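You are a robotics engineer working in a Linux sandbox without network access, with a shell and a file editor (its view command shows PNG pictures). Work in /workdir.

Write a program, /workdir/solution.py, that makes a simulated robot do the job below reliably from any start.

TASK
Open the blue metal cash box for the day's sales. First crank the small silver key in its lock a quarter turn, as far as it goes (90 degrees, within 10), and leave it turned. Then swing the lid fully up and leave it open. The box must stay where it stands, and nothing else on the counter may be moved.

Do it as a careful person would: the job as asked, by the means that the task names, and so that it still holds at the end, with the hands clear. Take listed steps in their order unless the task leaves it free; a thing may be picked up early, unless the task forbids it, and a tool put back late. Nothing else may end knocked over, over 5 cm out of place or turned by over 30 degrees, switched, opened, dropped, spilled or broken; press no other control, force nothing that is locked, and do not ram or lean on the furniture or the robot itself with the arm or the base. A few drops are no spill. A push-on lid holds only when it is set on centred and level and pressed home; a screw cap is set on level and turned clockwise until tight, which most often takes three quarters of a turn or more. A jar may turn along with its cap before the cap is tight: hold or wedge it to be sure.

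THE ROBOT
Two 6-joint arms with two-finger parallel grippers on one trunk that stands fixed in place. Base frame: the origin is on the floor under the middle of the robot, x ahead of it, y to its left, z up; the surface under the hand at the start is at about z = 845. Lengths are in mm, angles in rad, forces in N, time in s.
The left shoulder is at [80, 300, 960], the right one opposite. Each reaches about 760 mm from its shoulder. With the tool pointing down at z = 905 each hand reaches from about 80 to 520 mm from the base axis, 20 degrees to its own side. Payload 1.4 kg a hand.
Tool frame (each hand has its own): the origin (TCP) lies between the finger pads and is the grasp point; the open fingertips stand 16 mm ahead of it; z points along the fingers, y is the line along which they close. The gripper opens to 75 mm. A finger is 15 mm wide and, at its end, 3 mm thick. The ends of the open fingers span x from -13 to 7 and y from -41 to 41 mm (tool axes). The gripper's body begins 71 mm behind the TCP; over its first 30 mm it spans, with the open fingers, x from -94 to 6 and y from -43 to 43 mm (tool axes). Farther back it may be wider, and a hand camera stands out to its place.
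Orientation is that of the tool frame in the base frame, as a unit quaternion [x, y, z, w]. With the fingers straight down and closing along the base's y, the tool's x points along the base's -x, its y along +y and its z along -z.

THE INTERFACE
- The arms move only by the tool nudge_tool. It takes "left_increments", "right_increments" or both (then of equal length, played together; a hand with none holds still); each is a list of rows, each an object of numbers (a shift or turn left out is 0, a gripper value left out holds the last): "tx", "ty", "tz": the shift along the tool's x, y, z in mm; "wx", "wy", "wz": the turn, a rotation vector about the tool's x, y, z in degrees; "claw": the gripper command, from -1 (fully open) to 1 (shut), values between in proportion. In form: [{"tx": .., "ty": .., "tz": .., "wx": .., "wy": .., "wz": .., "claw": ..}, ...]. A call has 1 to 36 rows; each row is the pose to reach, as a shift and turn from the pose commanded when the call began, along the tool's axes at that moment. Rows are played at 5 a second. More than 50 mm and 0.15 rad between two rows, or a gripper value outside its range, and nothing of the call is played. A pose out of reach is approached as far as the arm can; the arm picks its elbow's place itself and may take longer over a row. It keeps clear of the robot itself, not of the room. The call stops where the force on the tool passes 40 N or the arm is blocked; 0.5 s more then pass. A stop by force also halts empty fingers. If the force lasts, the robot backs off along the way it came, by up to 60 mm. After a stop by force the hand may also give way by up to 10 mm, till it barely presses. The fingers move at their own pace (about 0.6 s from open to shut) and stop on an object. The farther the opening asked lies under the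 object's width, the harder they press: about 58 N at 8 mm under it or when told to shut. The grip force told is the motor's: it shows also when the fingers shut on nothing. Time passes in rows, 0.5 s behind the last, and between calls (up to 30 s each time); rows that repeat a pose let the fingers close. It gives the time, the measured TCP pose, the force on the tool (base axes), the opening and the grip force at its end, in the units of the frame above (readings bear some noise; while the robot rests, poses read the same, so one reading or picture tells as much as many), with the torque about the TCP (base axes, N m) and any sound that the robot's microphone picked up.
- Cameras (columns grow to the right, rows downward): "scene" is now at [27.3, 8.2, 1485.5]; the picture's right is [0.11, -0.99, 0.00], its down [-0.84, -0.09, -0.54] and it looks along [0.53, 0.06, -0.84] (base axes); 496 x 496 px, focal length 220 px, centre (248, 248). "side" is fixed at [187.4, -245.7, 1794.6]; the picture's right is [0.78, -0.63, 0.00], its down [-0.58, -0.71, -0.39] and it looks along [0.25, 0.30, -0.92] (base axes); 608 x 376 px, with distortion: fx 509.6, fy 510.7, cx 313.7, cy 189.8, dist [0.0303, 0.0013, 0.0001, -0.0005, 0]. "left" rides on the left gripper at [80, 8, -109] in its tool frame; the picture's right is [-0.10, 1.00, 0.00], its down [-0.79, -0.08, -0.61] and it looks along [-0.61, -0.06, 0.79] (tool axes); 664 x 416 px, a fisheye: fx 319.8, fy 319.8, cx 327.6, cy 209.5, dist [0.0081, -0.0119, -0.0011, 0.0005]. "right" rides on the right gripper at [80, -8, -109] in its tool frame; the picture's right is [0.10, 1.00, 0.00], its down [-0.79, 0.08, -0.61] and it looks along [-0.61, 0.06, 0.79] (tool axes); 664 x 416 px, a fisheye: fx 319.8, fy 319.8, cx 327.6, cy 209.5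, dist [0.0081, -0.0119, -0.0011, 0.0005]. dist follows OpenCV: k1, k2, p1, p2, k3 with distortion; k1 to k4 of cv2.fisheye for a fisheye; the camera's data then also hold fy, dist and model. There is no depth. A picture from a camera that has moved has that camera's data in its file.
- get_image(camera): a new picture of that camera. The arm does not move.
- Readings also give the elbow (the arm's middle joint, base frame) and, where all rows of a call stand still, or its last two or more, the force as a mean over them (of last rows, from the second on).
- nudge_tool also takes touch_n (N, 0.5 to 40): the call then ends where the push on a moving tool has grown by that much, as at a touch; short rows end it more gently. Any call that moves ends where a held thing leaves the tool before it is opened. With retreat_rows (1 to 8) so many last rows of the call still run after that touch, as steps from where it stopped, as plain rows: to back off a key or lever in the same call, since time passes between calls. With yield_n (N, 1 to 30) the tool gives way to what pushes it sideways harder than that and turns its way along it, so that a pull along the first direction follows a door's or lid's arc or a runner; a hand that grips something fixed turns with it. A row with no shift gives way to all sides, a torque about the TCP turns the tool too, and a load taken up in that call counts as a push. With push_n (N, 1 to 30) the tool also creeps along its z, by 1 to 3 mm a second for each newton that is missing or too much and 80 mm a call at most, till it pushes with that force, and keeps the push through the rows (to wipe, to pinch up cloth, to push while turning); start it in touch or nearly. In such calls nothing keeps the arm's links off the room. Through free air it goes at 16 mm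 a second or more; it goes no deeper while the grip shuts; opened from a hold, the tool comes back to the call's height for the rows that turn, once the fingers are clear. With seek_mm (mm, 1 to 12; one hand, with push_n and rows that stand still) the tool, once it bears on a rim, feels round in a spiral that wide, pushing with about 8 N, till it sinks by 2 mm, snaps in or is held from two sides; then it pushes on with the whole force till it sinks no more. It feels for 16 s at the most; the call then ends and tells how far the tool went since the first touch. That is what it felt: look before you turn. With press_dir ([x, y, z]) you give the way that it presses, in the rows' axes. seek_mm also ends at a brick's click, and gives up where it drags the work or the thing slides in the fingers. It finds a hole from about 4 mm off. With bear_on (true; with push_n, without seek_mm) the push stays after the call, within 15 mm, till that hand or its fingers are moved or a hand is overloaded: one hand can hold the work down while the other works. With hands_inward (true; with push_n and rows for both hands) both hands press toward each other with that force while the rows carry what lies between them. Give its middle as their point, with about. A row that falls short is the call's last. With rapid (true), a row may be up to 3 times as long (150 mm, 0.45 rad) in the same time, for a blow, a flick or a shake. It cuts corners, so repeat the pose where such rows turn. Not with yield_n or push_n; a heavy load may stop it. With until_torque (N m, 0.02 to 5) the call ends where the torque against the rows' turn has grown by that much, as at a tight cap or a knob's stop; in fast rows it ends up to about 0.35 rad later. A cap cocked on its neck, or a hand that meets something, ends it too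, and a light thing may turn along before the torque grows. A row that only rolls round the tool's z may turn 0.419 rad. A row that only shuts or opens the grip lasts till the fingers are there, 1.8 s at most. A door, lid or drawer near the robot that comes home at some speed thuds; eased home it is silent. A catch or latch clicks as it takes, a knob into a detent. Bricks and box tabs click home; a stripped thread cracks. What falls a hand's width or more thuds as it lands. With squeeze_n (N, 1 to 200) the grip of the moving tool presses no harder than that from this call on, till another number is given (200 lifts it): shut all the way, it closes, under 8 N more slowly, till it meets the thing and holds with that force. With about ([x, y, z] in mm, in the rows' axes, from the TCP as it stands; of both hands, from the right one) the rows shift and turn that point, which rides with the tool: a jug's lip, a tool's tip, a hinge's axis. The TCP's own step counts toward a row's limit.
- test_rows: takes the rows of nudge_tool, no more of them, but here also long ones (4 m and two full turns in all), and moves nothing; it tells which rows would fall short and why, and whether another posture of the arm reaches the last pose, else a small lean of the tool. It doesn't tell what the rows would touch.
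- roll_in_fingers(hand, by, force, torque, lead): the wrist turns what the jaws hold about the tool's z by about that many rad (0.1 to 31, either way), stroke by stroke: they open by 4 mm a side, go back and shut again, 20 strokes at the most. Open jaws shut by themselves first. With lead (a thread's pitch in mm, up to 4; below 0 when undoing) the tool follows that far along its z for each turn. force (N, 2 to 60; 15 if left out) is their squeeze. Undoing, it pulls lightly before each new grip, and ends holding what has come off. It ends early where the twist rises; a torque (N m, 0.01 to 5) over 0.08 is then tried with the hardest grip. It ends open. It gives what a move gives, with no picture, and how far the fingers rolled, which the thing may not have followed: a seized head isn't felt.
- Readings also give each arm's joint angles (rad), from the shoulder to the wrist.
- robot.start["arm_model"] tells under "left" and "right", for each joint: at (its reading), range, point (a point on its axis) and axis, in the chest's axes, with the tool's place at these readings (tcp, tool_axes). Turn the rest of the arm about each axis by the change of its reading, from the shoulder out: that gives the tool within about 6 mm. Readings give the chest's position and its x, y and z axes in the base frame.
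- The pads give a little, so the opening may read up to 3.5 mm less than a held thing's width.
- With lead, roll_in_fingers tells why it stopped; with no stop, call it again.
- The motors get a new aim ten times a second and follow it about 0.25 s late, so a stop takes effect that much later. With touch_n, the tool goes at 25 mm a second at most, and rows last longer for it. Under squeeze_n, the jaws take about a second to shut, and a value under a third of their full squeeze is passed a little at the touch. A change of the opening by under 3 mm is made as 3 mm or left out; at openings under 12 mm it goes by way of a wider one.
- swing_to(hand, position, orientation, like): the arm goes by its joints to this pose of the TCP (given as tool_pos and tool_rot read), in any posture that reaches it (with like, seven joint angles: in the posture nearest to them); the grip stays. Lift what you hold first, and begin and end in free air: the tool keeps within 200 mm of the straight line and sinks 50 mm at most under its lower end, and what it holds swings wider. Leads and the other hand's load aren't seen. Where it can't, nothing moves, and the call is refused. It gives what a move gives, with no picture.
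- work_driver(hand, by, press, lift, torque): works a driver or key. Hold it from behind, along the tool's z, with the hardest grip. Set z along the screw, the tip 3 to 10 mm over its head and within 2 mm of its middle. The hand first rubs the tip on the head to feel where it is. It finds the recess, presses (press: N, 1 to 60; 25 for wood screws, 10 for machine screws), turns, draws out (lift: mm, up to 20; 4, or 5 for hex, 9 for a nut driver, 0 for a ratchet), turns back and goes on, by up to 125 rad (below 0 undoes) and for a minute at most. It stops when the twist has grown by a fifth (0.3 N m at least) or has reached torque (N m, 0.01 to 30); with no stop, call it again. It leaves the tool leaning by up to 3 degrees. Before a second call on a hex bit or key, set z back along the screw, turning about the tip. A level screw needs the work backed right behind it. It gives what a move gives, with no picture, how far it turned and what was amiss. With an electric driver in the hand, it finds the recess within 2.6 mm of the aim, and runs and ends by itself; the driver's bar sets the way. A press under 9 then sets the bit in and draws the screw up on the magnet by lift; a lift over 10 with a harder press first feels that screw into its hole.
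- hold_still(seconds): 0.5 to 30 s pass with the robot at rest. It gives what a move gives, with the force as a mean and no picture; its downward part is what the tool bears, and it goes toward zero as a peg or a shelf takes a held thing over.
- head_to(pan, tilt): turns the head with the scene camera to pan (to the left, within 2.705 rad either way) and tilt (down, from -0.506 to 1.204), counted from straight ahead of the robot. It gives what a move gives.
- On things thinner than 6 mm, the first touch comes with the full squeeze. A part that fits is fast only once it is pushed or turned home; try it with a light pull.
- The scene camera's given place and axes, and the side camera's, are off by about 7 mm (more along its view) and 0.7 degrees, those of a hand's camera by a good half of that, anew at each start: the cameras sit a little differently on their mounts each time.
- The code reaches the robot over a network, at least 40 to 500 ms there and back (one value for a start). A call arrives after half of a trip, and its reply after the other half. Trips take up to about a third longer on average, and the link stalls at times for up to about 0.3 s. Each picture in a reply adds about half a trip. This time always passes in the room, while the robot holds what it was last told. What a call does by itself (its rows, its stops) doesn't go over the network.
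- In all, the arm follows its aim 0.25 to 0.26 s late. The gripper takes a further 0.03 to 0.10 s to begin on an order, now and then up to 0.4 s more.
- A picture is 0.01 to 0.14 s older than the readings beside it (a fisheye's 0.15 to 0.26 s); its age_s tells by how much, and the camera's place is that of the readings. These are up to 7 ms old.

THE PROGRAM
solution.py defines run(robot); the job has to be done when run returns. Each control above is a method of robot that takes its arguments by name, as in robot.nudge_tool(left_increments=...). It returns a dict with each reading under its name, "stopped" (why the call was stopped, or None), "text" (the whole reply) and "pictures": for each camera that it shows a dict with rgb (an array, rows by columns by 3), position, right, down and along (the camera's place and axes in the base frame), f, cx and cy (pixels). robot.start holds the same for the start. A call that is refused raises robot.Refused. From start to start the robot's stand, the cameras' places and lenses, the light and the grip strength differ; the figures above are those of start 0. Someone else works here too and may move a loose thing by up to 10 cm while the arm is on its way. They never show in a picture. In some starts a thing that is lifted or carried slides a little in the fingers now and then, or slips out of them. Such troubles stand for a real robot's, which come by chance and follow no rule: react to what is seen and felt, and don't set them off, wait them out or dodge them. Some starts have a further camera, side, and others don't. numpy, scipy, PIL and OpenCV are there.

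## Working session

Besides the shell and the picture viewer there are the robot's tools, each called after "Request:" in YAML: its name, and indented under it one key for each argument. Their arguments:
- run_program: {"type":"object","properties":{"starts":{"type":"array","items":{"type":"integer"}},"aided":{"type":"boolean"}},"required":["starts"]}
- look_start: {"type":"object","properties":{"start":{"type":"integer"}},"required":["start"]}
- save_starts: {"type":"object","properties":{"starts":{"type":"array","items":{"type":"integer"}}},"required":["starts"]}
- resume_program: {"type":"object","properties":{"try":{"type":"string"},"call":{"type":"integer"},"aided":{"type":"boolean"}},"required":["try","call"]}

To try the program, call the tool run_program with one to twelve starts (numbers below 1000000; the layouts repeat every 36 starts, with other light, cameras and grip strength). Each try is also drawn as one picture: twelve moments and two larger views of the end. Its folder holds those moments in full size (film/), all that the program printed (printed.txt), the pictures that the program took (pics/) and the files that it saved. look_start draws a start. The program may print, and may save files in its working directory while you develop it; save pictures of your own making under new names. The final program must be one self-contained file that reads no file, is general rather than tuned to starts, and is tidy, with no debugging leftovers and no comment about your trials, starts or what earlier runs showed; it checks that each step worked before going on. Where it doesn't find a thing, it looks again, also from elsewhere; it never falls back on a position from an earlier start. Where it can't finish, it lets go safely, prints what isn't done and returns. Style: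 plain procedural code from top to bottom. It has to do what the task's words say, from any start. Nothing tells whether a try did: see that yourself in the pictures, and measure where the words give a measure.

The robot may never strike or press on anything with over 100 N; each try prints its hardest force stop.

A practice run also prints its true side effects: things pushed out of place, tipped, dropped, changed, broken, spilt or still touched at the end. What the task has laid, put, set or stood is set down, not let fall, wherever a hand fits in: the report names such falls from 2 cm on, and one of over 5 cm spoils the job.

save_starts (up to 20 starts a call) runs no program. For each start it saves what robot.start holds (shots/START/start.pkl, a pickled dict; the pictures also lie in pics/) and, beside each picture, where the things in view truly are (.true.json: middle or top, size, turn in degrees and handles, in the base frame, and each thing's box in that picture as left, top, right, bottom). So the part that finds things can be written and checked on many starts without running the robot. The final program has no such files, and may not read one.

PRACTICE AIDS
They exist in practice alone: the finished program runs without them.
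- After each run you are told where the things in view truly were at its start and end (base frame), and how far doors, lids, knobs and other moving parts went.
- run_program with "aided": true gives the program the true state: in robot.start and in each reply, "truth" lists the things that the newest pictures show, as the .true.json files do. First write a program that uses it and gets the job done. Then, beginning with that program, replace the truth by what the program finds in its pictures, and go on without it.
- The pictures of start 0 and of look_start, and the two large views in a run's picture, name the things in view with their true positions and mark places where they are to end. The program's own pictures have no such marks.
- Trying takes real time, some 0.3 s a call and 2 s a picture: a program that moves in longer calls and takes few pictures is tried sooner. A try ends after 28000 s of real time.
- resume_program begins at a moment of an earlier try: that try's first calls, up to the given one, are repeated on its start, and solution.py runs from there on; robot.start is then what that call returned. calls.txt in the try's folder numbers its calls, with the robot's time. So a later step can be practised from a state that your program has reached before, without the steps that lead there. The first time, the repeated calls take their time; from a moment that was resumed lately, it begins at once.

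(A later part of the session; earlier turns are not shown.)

```bash
cd /workdir; cat > mont.py <<'E'
import pickle, numpy as np, cv2, sys
from PIL import Image
def mont(ims, cols, fn):
    h=max(i.shape[0] for i in ims); w=max(i.shape[1] for i in ims)
    rows=(len(ims)+cols-1)//cols
    M=np.zeros((rows*h,cols*w,3),np.uint8)
    for k,i in enumerate(ims):
        M[(k//cols)*h:(k//cols)*h+i.shape[0],(k%cols)*w:(k%cols)*w+i.shape[1]]=i
    Image.fromarray(M).save(fn)
if __name__=='__main__':
    D=[pickle.load(open(f'shots/{s}/start.pkl','rb')) for s in range(36)]
    mont([d['pictures']['scene']['rgb'] for d in D[:12]],4,'m_scene0.png')
    mont([d['pictures']['side']['rgb'] for d in D[:12]],3,'m_side0.png')
    for d in D: print({c:(p['rgb'].shape[:2],p['f'],p.get('model')) for c,p in d['pictures'].items()}, d['pictures']['scene']['position'], d['pictures']['side']['position'])
E
python3 mont.py
```

```text
{'scene': ((496, 496), 219.6, None), 'right': ((416, 664), 319.8, 'fisheye'), 'left': ((416, 664), 319.8, 'fisheye'), 'side': ((376, 608), 509.6, 'radial')} [  27.3    8.2 1485.5] [ 187.4 -245.7 1794.6]
{'scene': ((496, 496), 206.7, None), 'right': ((416, 664), 319.8, 'fisheye'), 'left': ((416, 664), 319.8, 'fisheye'), 'side': ((376, 608), 509.6, 'radial')} [  25.5    1.6 1483.2] [  54.7  135.2 2154.9]
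{'scene': ((496, 496), 191.0, None), 'right': ((416, 664), 319.8, 'fisheye'), 'left': ((416, 664), 319.8, 'fisheye'), 'side': ((376, 608), 502.7, 'radial')} [  28.7    4.4 1486.8] [ 264.1   80.8 1833.5]
{'scene': ((496, 496), 208.5, None), 'right': ((416, 664), 319.8, 'fisheye'), 'left': ((416, 664), 319.8, 'fisheye'), 'side': ((376, 608), 509.6, 'radial')} [  26.5   -4.8 1484.4] [ 218.1 -172.2 1817.9]
{'scene': ((496, 496), 256.9, None), 'right': ((416, 664), 319.8, 'fisheye'), 'left': ((416, 664), 319.8, 'fisheye'), 'side': ((376, 608), 509.6, 'radial')} [  32.    13.7 1491.8] [ 212.5 -154.9 1823.5]
{'scene': ((496, 496), 192.1, None), 'right': ((416, 664), 319.8, 'fisheye'), 'left': ((416, 664), 319.8, 'fisheye'), 'side': ((376, 608), 454.2, 'radial')} [  19.9  -15.4 1479.5] [ 301.3   17.  1842. ]
{'scene': ((496, 496), 213.3, None), 'right': ((416, 664), 319.8, 'fisheye'), 'left': ((416, 664), 319.8, 'fisheye'), 'side': ((376, 608), 509.6, 'radial')} [  26.4   10.2 1485. ] [ 285.2 -171.6 1829.3]
{'scene': ((496, 496), 226.6, None), 'right': ((416, 664), 319.8, 'fisheye'), 'left': ((416, 664), 319.8, 'fisheye'), 'side': ((376, 608), 509.6, 'radial')} [  37.3  -13.7 1499.1] [ 303.6  118.3 1841. ]
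{'scene': ((496, 496), 227.1, None), 'right': ((416, 664), 319.8, 'fisheye'), 'left': ((416, 664), 319.8, 'fisheye'), 'side': ((376, 608), 509.6, 'radial')} [  26.7   -4.9 1484.6] [ 278.1  100.5 1830.1]
{'scene': ((496, 496), 243.2, None), 'right': ((416, 664), 319.8, 'fisheye'), 'left': ((416, 664), 319.8, 'fisheye'), 'side': ((376, 608), 491.1, 'radial')} [  28.8    8.  1487.3] [ 208.3  189.1 1811.5]
{'scene': ((496, 496), 227.2, None), 'right': ((416, 664), 319.8, 'fisheye'), 'left': ((416, 664), 319.8, 'fisheye'), 'side': ((376, 608), 509.6, 'radial')} [  29.7   -6.4 1488. ] [ 263.8  112.  1837.4]
{'scene': ((496, 496), 244.3, None), 'right': ((416, 664), 319.8, 'fisheye'), 'left': ((416, 664), 319.8, 'fisheye'), 'side': ((376, 608), 509.6, 'radial')} [  34.3   10.  1494. ] [ 480.4  259.1 1801.4]
{'scene': ((496, 496), 189.3, None), 'right': ((416, 664), 319.8, 'fisheye'), 'left': ((416, 664), 319.8, 'fisheye'), 'side': ((376, 608), 506.8, 'radial')} [  43.9    2.  1508.4] [ 227.3  105.5 1830.9]
{'scene': ((496, 496), 212.0, None), 'right': ((416, 664), 319.8, 'fisheye'), 'left': ((416, 664), 319.8, 'fisheye'), 'side': ((376, 608), 509.6, 'radial')} [  27.1   16.  1486.8] [ 298.9 -192.1 1817.9]
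{'scene': ((496, 496), 208.8, None), 'right': ((416, 664), 319.8, 'fisheye'), 'left': ((416, 664), 319.8, 'fisheye'), 'side': ((376, 608), 509.6, 'radial')} [  32.4   21.4 1494.6] [ 180.3 -155.  1814.9]
{'scene': ((496, 496), 200.9, None), 'right': ((416, 664), 319.8, 'fisheye'), 'left': ((416, 664), 319.8, 'fisheye'), 'side': ((376, 608), 463.7, 'radial')} [  22.2  -11.2 1481. ] [ 323.1  -24.6 1841.7]
{'scene': ((496, 496), 196.3, None), 'right': ((416, 664), 319.8, 'fisheye'), 'left': ((416, 664), 319.8, 'fisheye'), 'side': ((376, 608), 509.6, 'radial')} [  21.5  -15.2 1480.9] [ 315.    50.  1848.2]
{'scene': ((496, 496), 186.4, None), 'right': ((416, 664), 319.8, 'fisheye'), 'left': ((416, 664), 319.8, 'fisheye'), 'side': ((376, 608), 493.9, 'radial')} [  31.8    1.6 1490.1] [ 309.5  -51.2 1840.2]
{'scene': ((496, 496), 241.6, None), 'right': ((416, 664), 319.8, 'fisheye'), 'left': ((416, 664), 319.8, 'fisheye'), 'side': ((376, 608), 482.7, 'radial')} [  26.4   -1.6 1484.2] [ 110.9 -125.  1802.9]
{'scene': ((496, 496), 204.1, None), 'right': ((416, 664), 319.8, 'fisheye'), 'left': ((416, 664), 319.8, 'fisheye'), 'side': ((376, 608), 505.0, 'radial')} [  39.   -14.7 1501.3] [ 228.6 -167.5 1807.9]
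{'scene': ((496, 496), 213.2, None), 'right': ((416, 664), 319.8, 'fisheye'), 'left': ((416, 664), 319.8, 'fisheye'), 'side': ((376, 608), 509.6, 'radial')} [  28.3   -7.5 1486.6] [ 162.4   39.6 2184.4]
{'scene': ((496, 496), 206.6, None), 'right': ((416, 664), 319.8, 'fisheye'), 'left': ((416, 664), 319.8, 'fisheye'), 'side': ((376, 608), 509.6, 'radial')} [  41.8   22.5 1509.8] [ 240.2  129.8 1820.8]
{'scene': ((496, 496), 188.0, None), 'right': ((416, 664), 319.8, 'fisheye'), 'left': ((416, 664), 319.8, 'fisheye'), 'side': ((376, 608), 509.6, 'radial')} [  30.9   -4.  1489.1] [ 278.3 -254.9 1806.4]
{'scene': ((496, 496), 207.6, None), 'right': ((416, 664), 319.8, 'fisheye'), 'left': ((416, 664), 319.8, 'fisheye'), 'side': ((376, 608), 509.6, 'radial')} [  34.4   12.4 1491. ] [ 337.5 -173.9 1826.8]
{'scene': ((496, 496), 255.7, None), 'right': ((416, 664), 319.8, 'fisheye'), 'left': ((416, 664), 319.8, 'fisheye'), 'side': ((376, 608), 451.8, 'radial')} [  23.9   -6.4 1482. ] [ 210.    26.3 1836.6]
{'scene': ((496, 496), 194.8, None), 'right': ((416, 664), 319.8, 'fisheye'), 'left': ((416, 664), 319.8, 'fisheye'), 'side': ((376, 608), 448.5, 'radial')} [  28.2   18.6 1488.7] [ 201.6  -19.5 1821.9]
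{'scene': ((496, 496), 206.6, None), 'right': ((416, 664), 319.8, 'fisheye'), 'left': ((416, 664), 319.8, 'fisheye'), 'side': ((376, 608), 509.6, 'radial')} [  33.5   -2.  1492.3] [ 204.7 -153.  1820.8]
{'scene': ((496, 496), 224.9, None), 'right': ((416, 664), 319.8, 'fisheye'), 'left': ((416, 664), 319.8, 'fisheye'), 'side': ((376, 608), 509.6, 'radial')} [  38.9    6.5 1500.2] [ 313.4  180.2 1818.6]
{'scene': ((496, 496), 253.7, None), 'right': ((416, 664), 319.8, 'fisheye'), 'left': ((416, 664), 319.8, 'fisheye'), 'side': ((376, 608), 495.1, 'radial')} [  30.1    1.9 1488.2] [ 230.   202.7 1802.2]
{'scene': ((496, 496), 227.8, None), 'right': ((416, 664), 319.8, 'fisheye'), 'left': ((416, 664), 319.8, 'fisheye'), 'side': ((376, 608), 451.0, 'radial')} [  28.     8.9 1486.4] [3.2930e+02 9.0000e-01 1.8439e+03]
{'scene': ((496, 496), 189.4, None), 'right': ((416, 664), 319.8, 'fisheye'), 'left': ((416, 664), 319.8, 'fisheye'), 'side': ((376, 608), 509.6, 'radial')} [  24.1    9.5 1482.4] [  89.2   40.  2151.5]
{'scene': ((496, 496), 233.0, None), 'right': ((416, 664), 319.8, 'fisheye'), 'left': ((416, 664), 319.8, 'fisheye'), 'side': ((376, 608), 467.9, 'radial')} [  38.4  -13.2 1500.5] [ 347.9  -25.6 1846.5]
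{'scene': ((496, 496), 188.0, None), 'right': ((416, 664), 319.8, 'fisheye'), 'left': ((416, 664), 319.8, 'fisheye'), 'side': ((376, 608), 509.6, 'radial')} [  27.7   -3.5 1485.5] [ 236.8 -140.8 1815.9]
{'scene': ((496, 496), 236.9, None), 'right': ((416, 664), 319.8, 'fisheye'), 'left': ((416, 664), 319.8, 'fisheye'), 'side': ((376, 608), 509.6, 'radial')} [  41.3    3.8 1503.7] [ 290.4  139.6 1827. ]
{'scene': ((496, 496), 255.1, None), 'right': ((416, 664), 319.8, 'fisheye'), 'left': ((416, 664), 319.8, 'fisheye'), 'side': ((376, 608), 393.5, 'radial')} [  34.    11.1 1493.8] [ 321.   -45.3 1841.8]
{'scene': ((496, 496), 249.6, None), 'right': ((416, 664), 319.8, 'fisheye'), 'left': ((416, 664), 319.8, 'fisheye'), 'side': ((376, 608), 505.1, 'radial')} [  30.2   12.6 1489.5] [ 214.8  115.1 1818.3]
```

View /workdir/m_scene0.png

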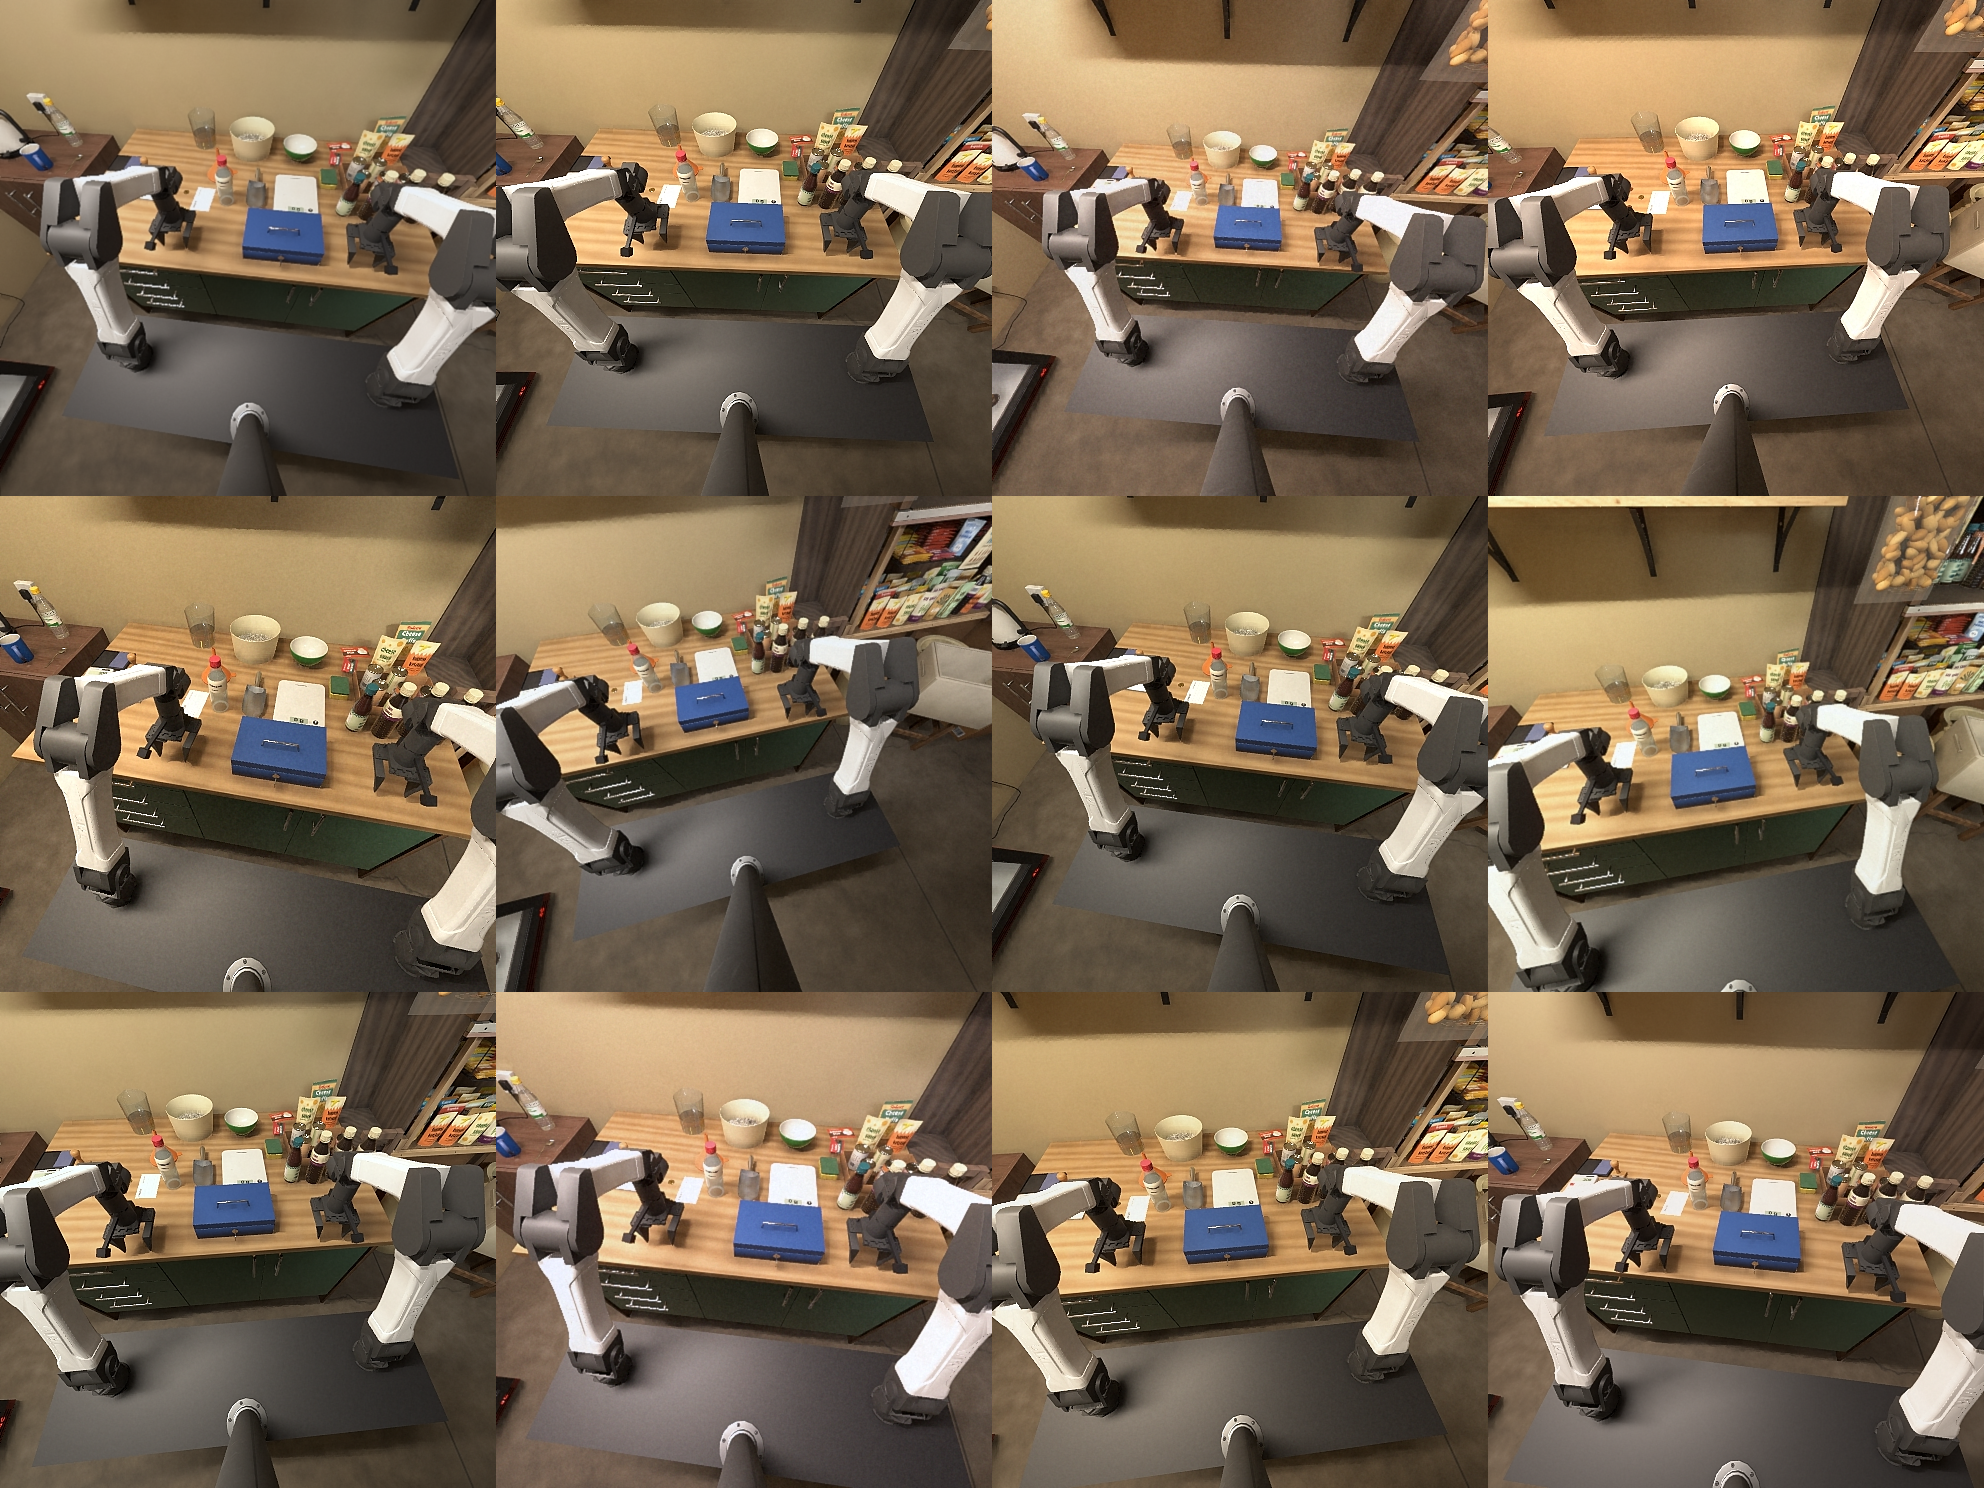

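View /workdir/m_side0.png

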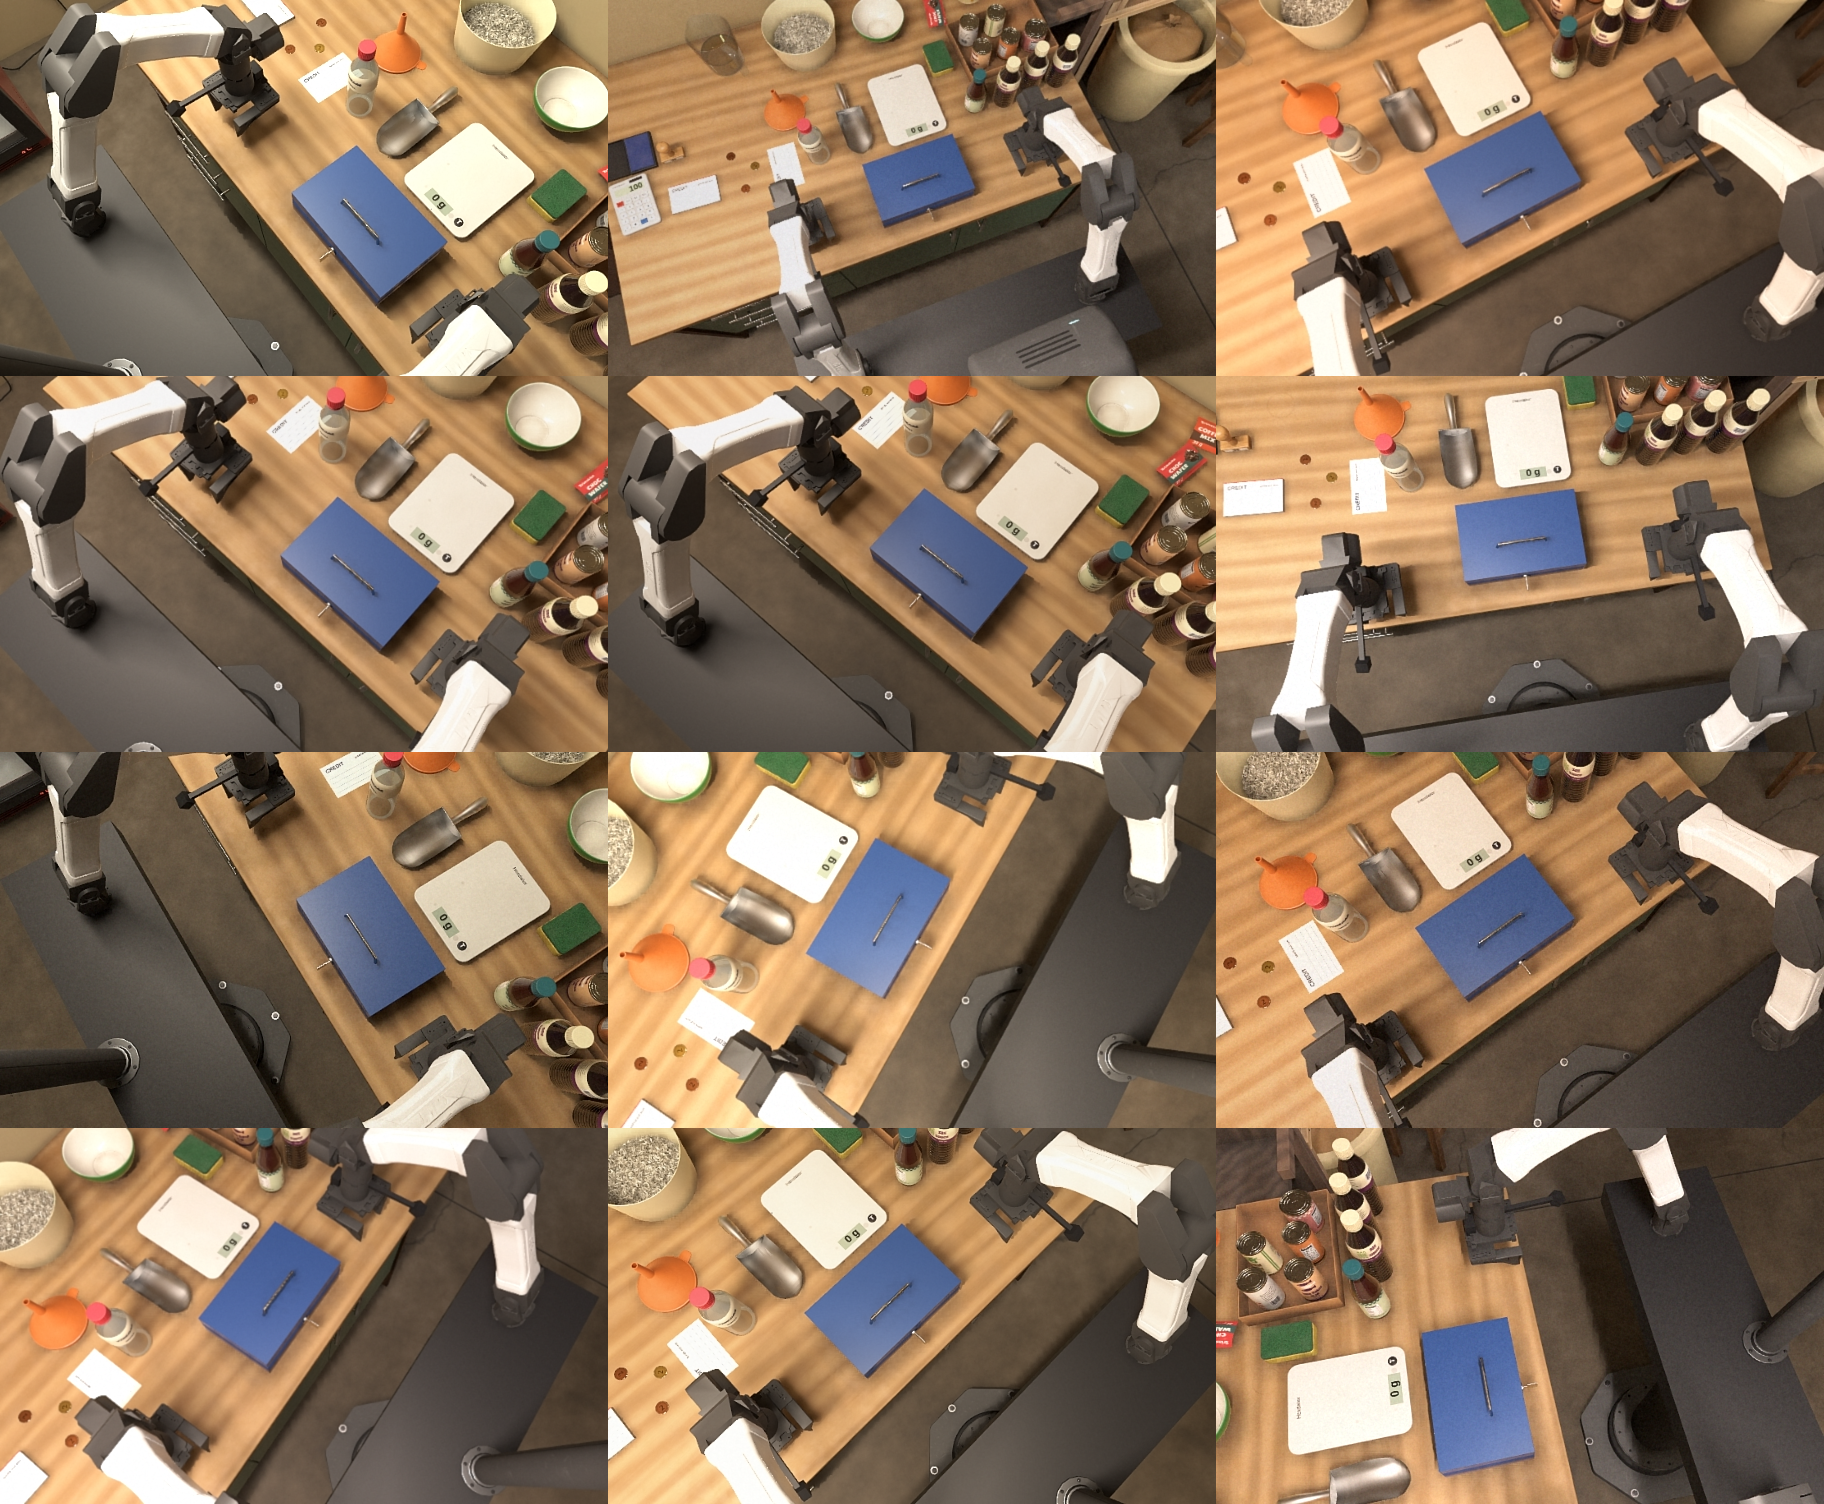

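```bash
cd /workdir; cat > z.py <<'E'
import pickle, numpy as np, cv2, json
from mont import mont
ims=[]
for s in [0,1,4,6,7,20]:
    d=pickle.load(open(f'shots/{s}/start.pkl','rb'))
    for c in ['scene','side']:
        th={t['name']:t for t in json.load(open(f'shots/{s}/pics/000_{c}.true.json'))['things']}
        b=th['cash box lid']['box']; cx=(b[0]+b[2])//2; cy=(b[1]+b[3])//2
        r=55 if c=='scene' else 90
        im=d['pictures'][c]['rgb'][max(0,cy-r):cy+r,max(0,cx-r):cx+r]
        ims.append(cv2.resize(im,(480,480),interpolation=cv2.INTER_CUBIC))
mont(ims,4,'z.png')
E
python3 z.py
```

```text
(no output)
```

View /workdir/z.png

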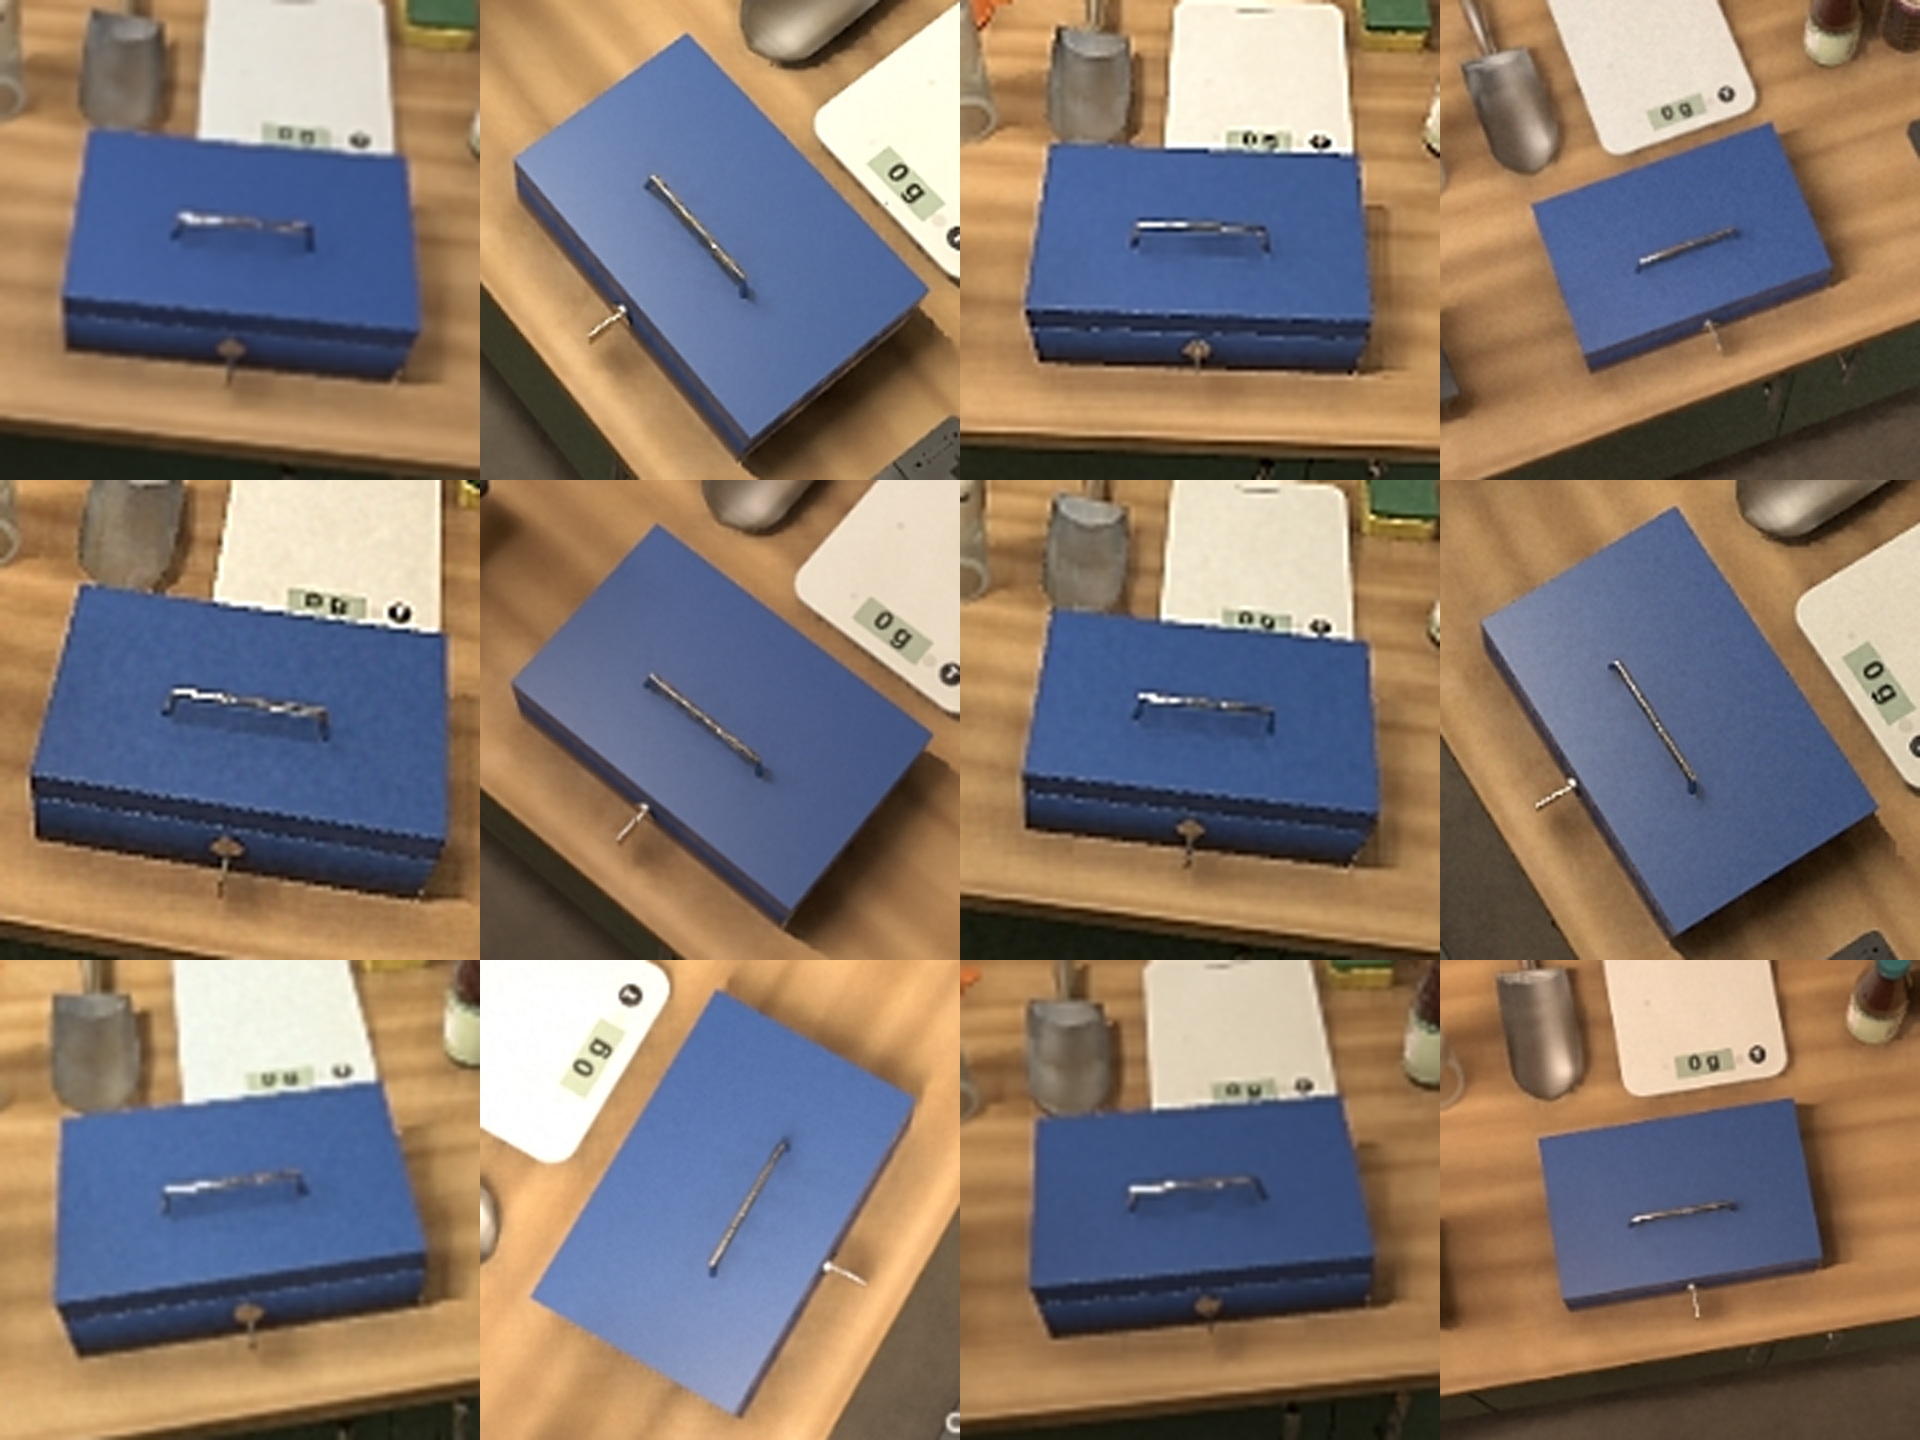

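```bash
cd /workdir; cat > lib.py <<'E'
import pickle, json, numpy as np, cv2
from scipy.spatial.transform import Rotation as Rot
from scipy.optimize import least_squares
from PIL import Image
from mont import mont
def load(s): return pickle.load(open(f'shots/{s}/start.pkl','rb'))
def camR(p): return np.array([p['right'],p['down'],p['along']],float).T
def project(p,X):
    X=np.atleast_2d(X); c=(X-np.array(p['position']))@camR(p)
    m=p.get('model'); fy=p.get('fy',p['f'])
    if m=='fisheye':
        r=np.hypot(c[:,0],c[:,1]); th=np.arctan2(r,c[:,2]); k=p['dist']
        td=th*(1+k[0]*th**2+k[1]*th**4+k[2]*th**6+k[3]*th**8)
        x=c[:,0]/r*td; y=c[:,1]/r*td
    else:
        x=c[:,0]/c[:,2]; y=c[:,1]/c[:,2]
        if m=='radial':
            k1,k2,p1,p2,k3=p['dist']; r2=x*x+y*y; g=1+k1*r2+k2*r2*r2+k3*r2**3
            x,y=x*g+2*p1*x*y+p2*(r2+2*x*x), y*g+p1*(r2+2*y*y)+2*p2*x*y
    return np.c_[p['cx']+p['f']*x,p['cy']+fy*y]
def ray(p,uv):
    uv=np.atleast_2d(np.array(uv,float)); x=(uv[:,0]-p['cx'])/p['f']; y=(uv[:,1]-p['cy'])/p.get('fy',p['f'])
    m=p.get('model')
    if m=='fisheye':
        td=np.hypot(x,y)+1e-12; th=td.copy(); k=p['dist']
        for _ in range(10): th=td/(1+k[0]*th**2+k[1]*th**4+k[2]*th**6+k[3]*th**8)
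        d=np.c_[x/td*np.sin(th),y/td*np.sin(th),np.cos(th)]
    else:
        if m=='radial':
            q=cv2.undistortPoints(np.c_[x,y].reshape(-1,1,2),np.eye(3),np.array(p['dist'],float)).reshape(-1,2); x,y=q.T
        d=np.c_[x,y,np.ones_like(x)]
    d=d@camR(p).T
    return d/np.linalg.norm(d,axis=1)[:,None]
def onz(p,uv,z):
    d=ray(p,uv); o=np.array(p['position']); return o+d*((z-o[2])/d[:,2])[:,None]
def ortho(p,z,x0=100,x1=800,y0=-500,y1=500,s=1.0):
    xs=np.arange(x1,x0,-s); ys=np.arange(y1,y0,-s); X,Y=np.meshgrid(xs,ys,indexing='ij')
    uv=project(p,np.c_[X.ravel(),Y.ravel(),np.full(X.size,z)]).reshape(*X.shape,2).astype(np.float32)
    return cv2.remap(p['rgb'],uv[...,0],uv[...,1],cv2.INTER_CUBIC)
def fk(m,q,chest=np.array([0,0,960.])):
    R=np.eye(3); t=np.zeros(3); pts=[]
    for i in range(7):
        a=np.array(m['axis'][i],float); p=np.array(m['point'][i],float)
        pts.append(R@p+t+chest)
        if not a.any(): continue
        r=Rot.from_rotvec(a/np.linalg.norm(a)*(q[i]-m['at'][i])).as_matrix()
        t=t+R@(p-r@p); R=R@r
    return R@np.array(m['tcp'])+t+chest, R@np.array(m['tool_axes']).T, np.array(pts)
def ik(m,P,R,q0=None):
    idx=[0,1,3,4,5,6]; rg=np.array(m['range'])[idx]
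    q0=np.array(m['at'] if q0 is None else q0,float)
    def res(x):
        q=np.zeros(7); q[idx]=x; p,r,_=fk(m,q)
        return np.r_[p-P,200*Rot.from_matrix(r@R.T).as_rotvec()]
    s=least_squares(res,np.clip(q0[idx],rg[:,0]+1e-3,rg[:,1]-1e-3),bounds=(rg[:,0],rg[:,1]))
    q=np.zeros(7); q[idx]=s.x
    return q,np.linalg.norm(s.fun)
E
cat > t.py <<'E'
from lib import *
ims=[]
for s in [0,5]:
    d=load(s)
    for c in ['side','scene']:
        im=ortho(d['pictures'][c],845,0,800,-450,450).copy()
        for x in range(0,800,50):
            cv2.line(im,(0,800-x),(30,800-x),(0,255,0)); cv2.putText(im,str(x),(32,804-x),0,0.4,(0,255,0))
        ims.append(im)
mont(ims,2,'z.png')
E
python3 t.py
```

```text
(no output)
```

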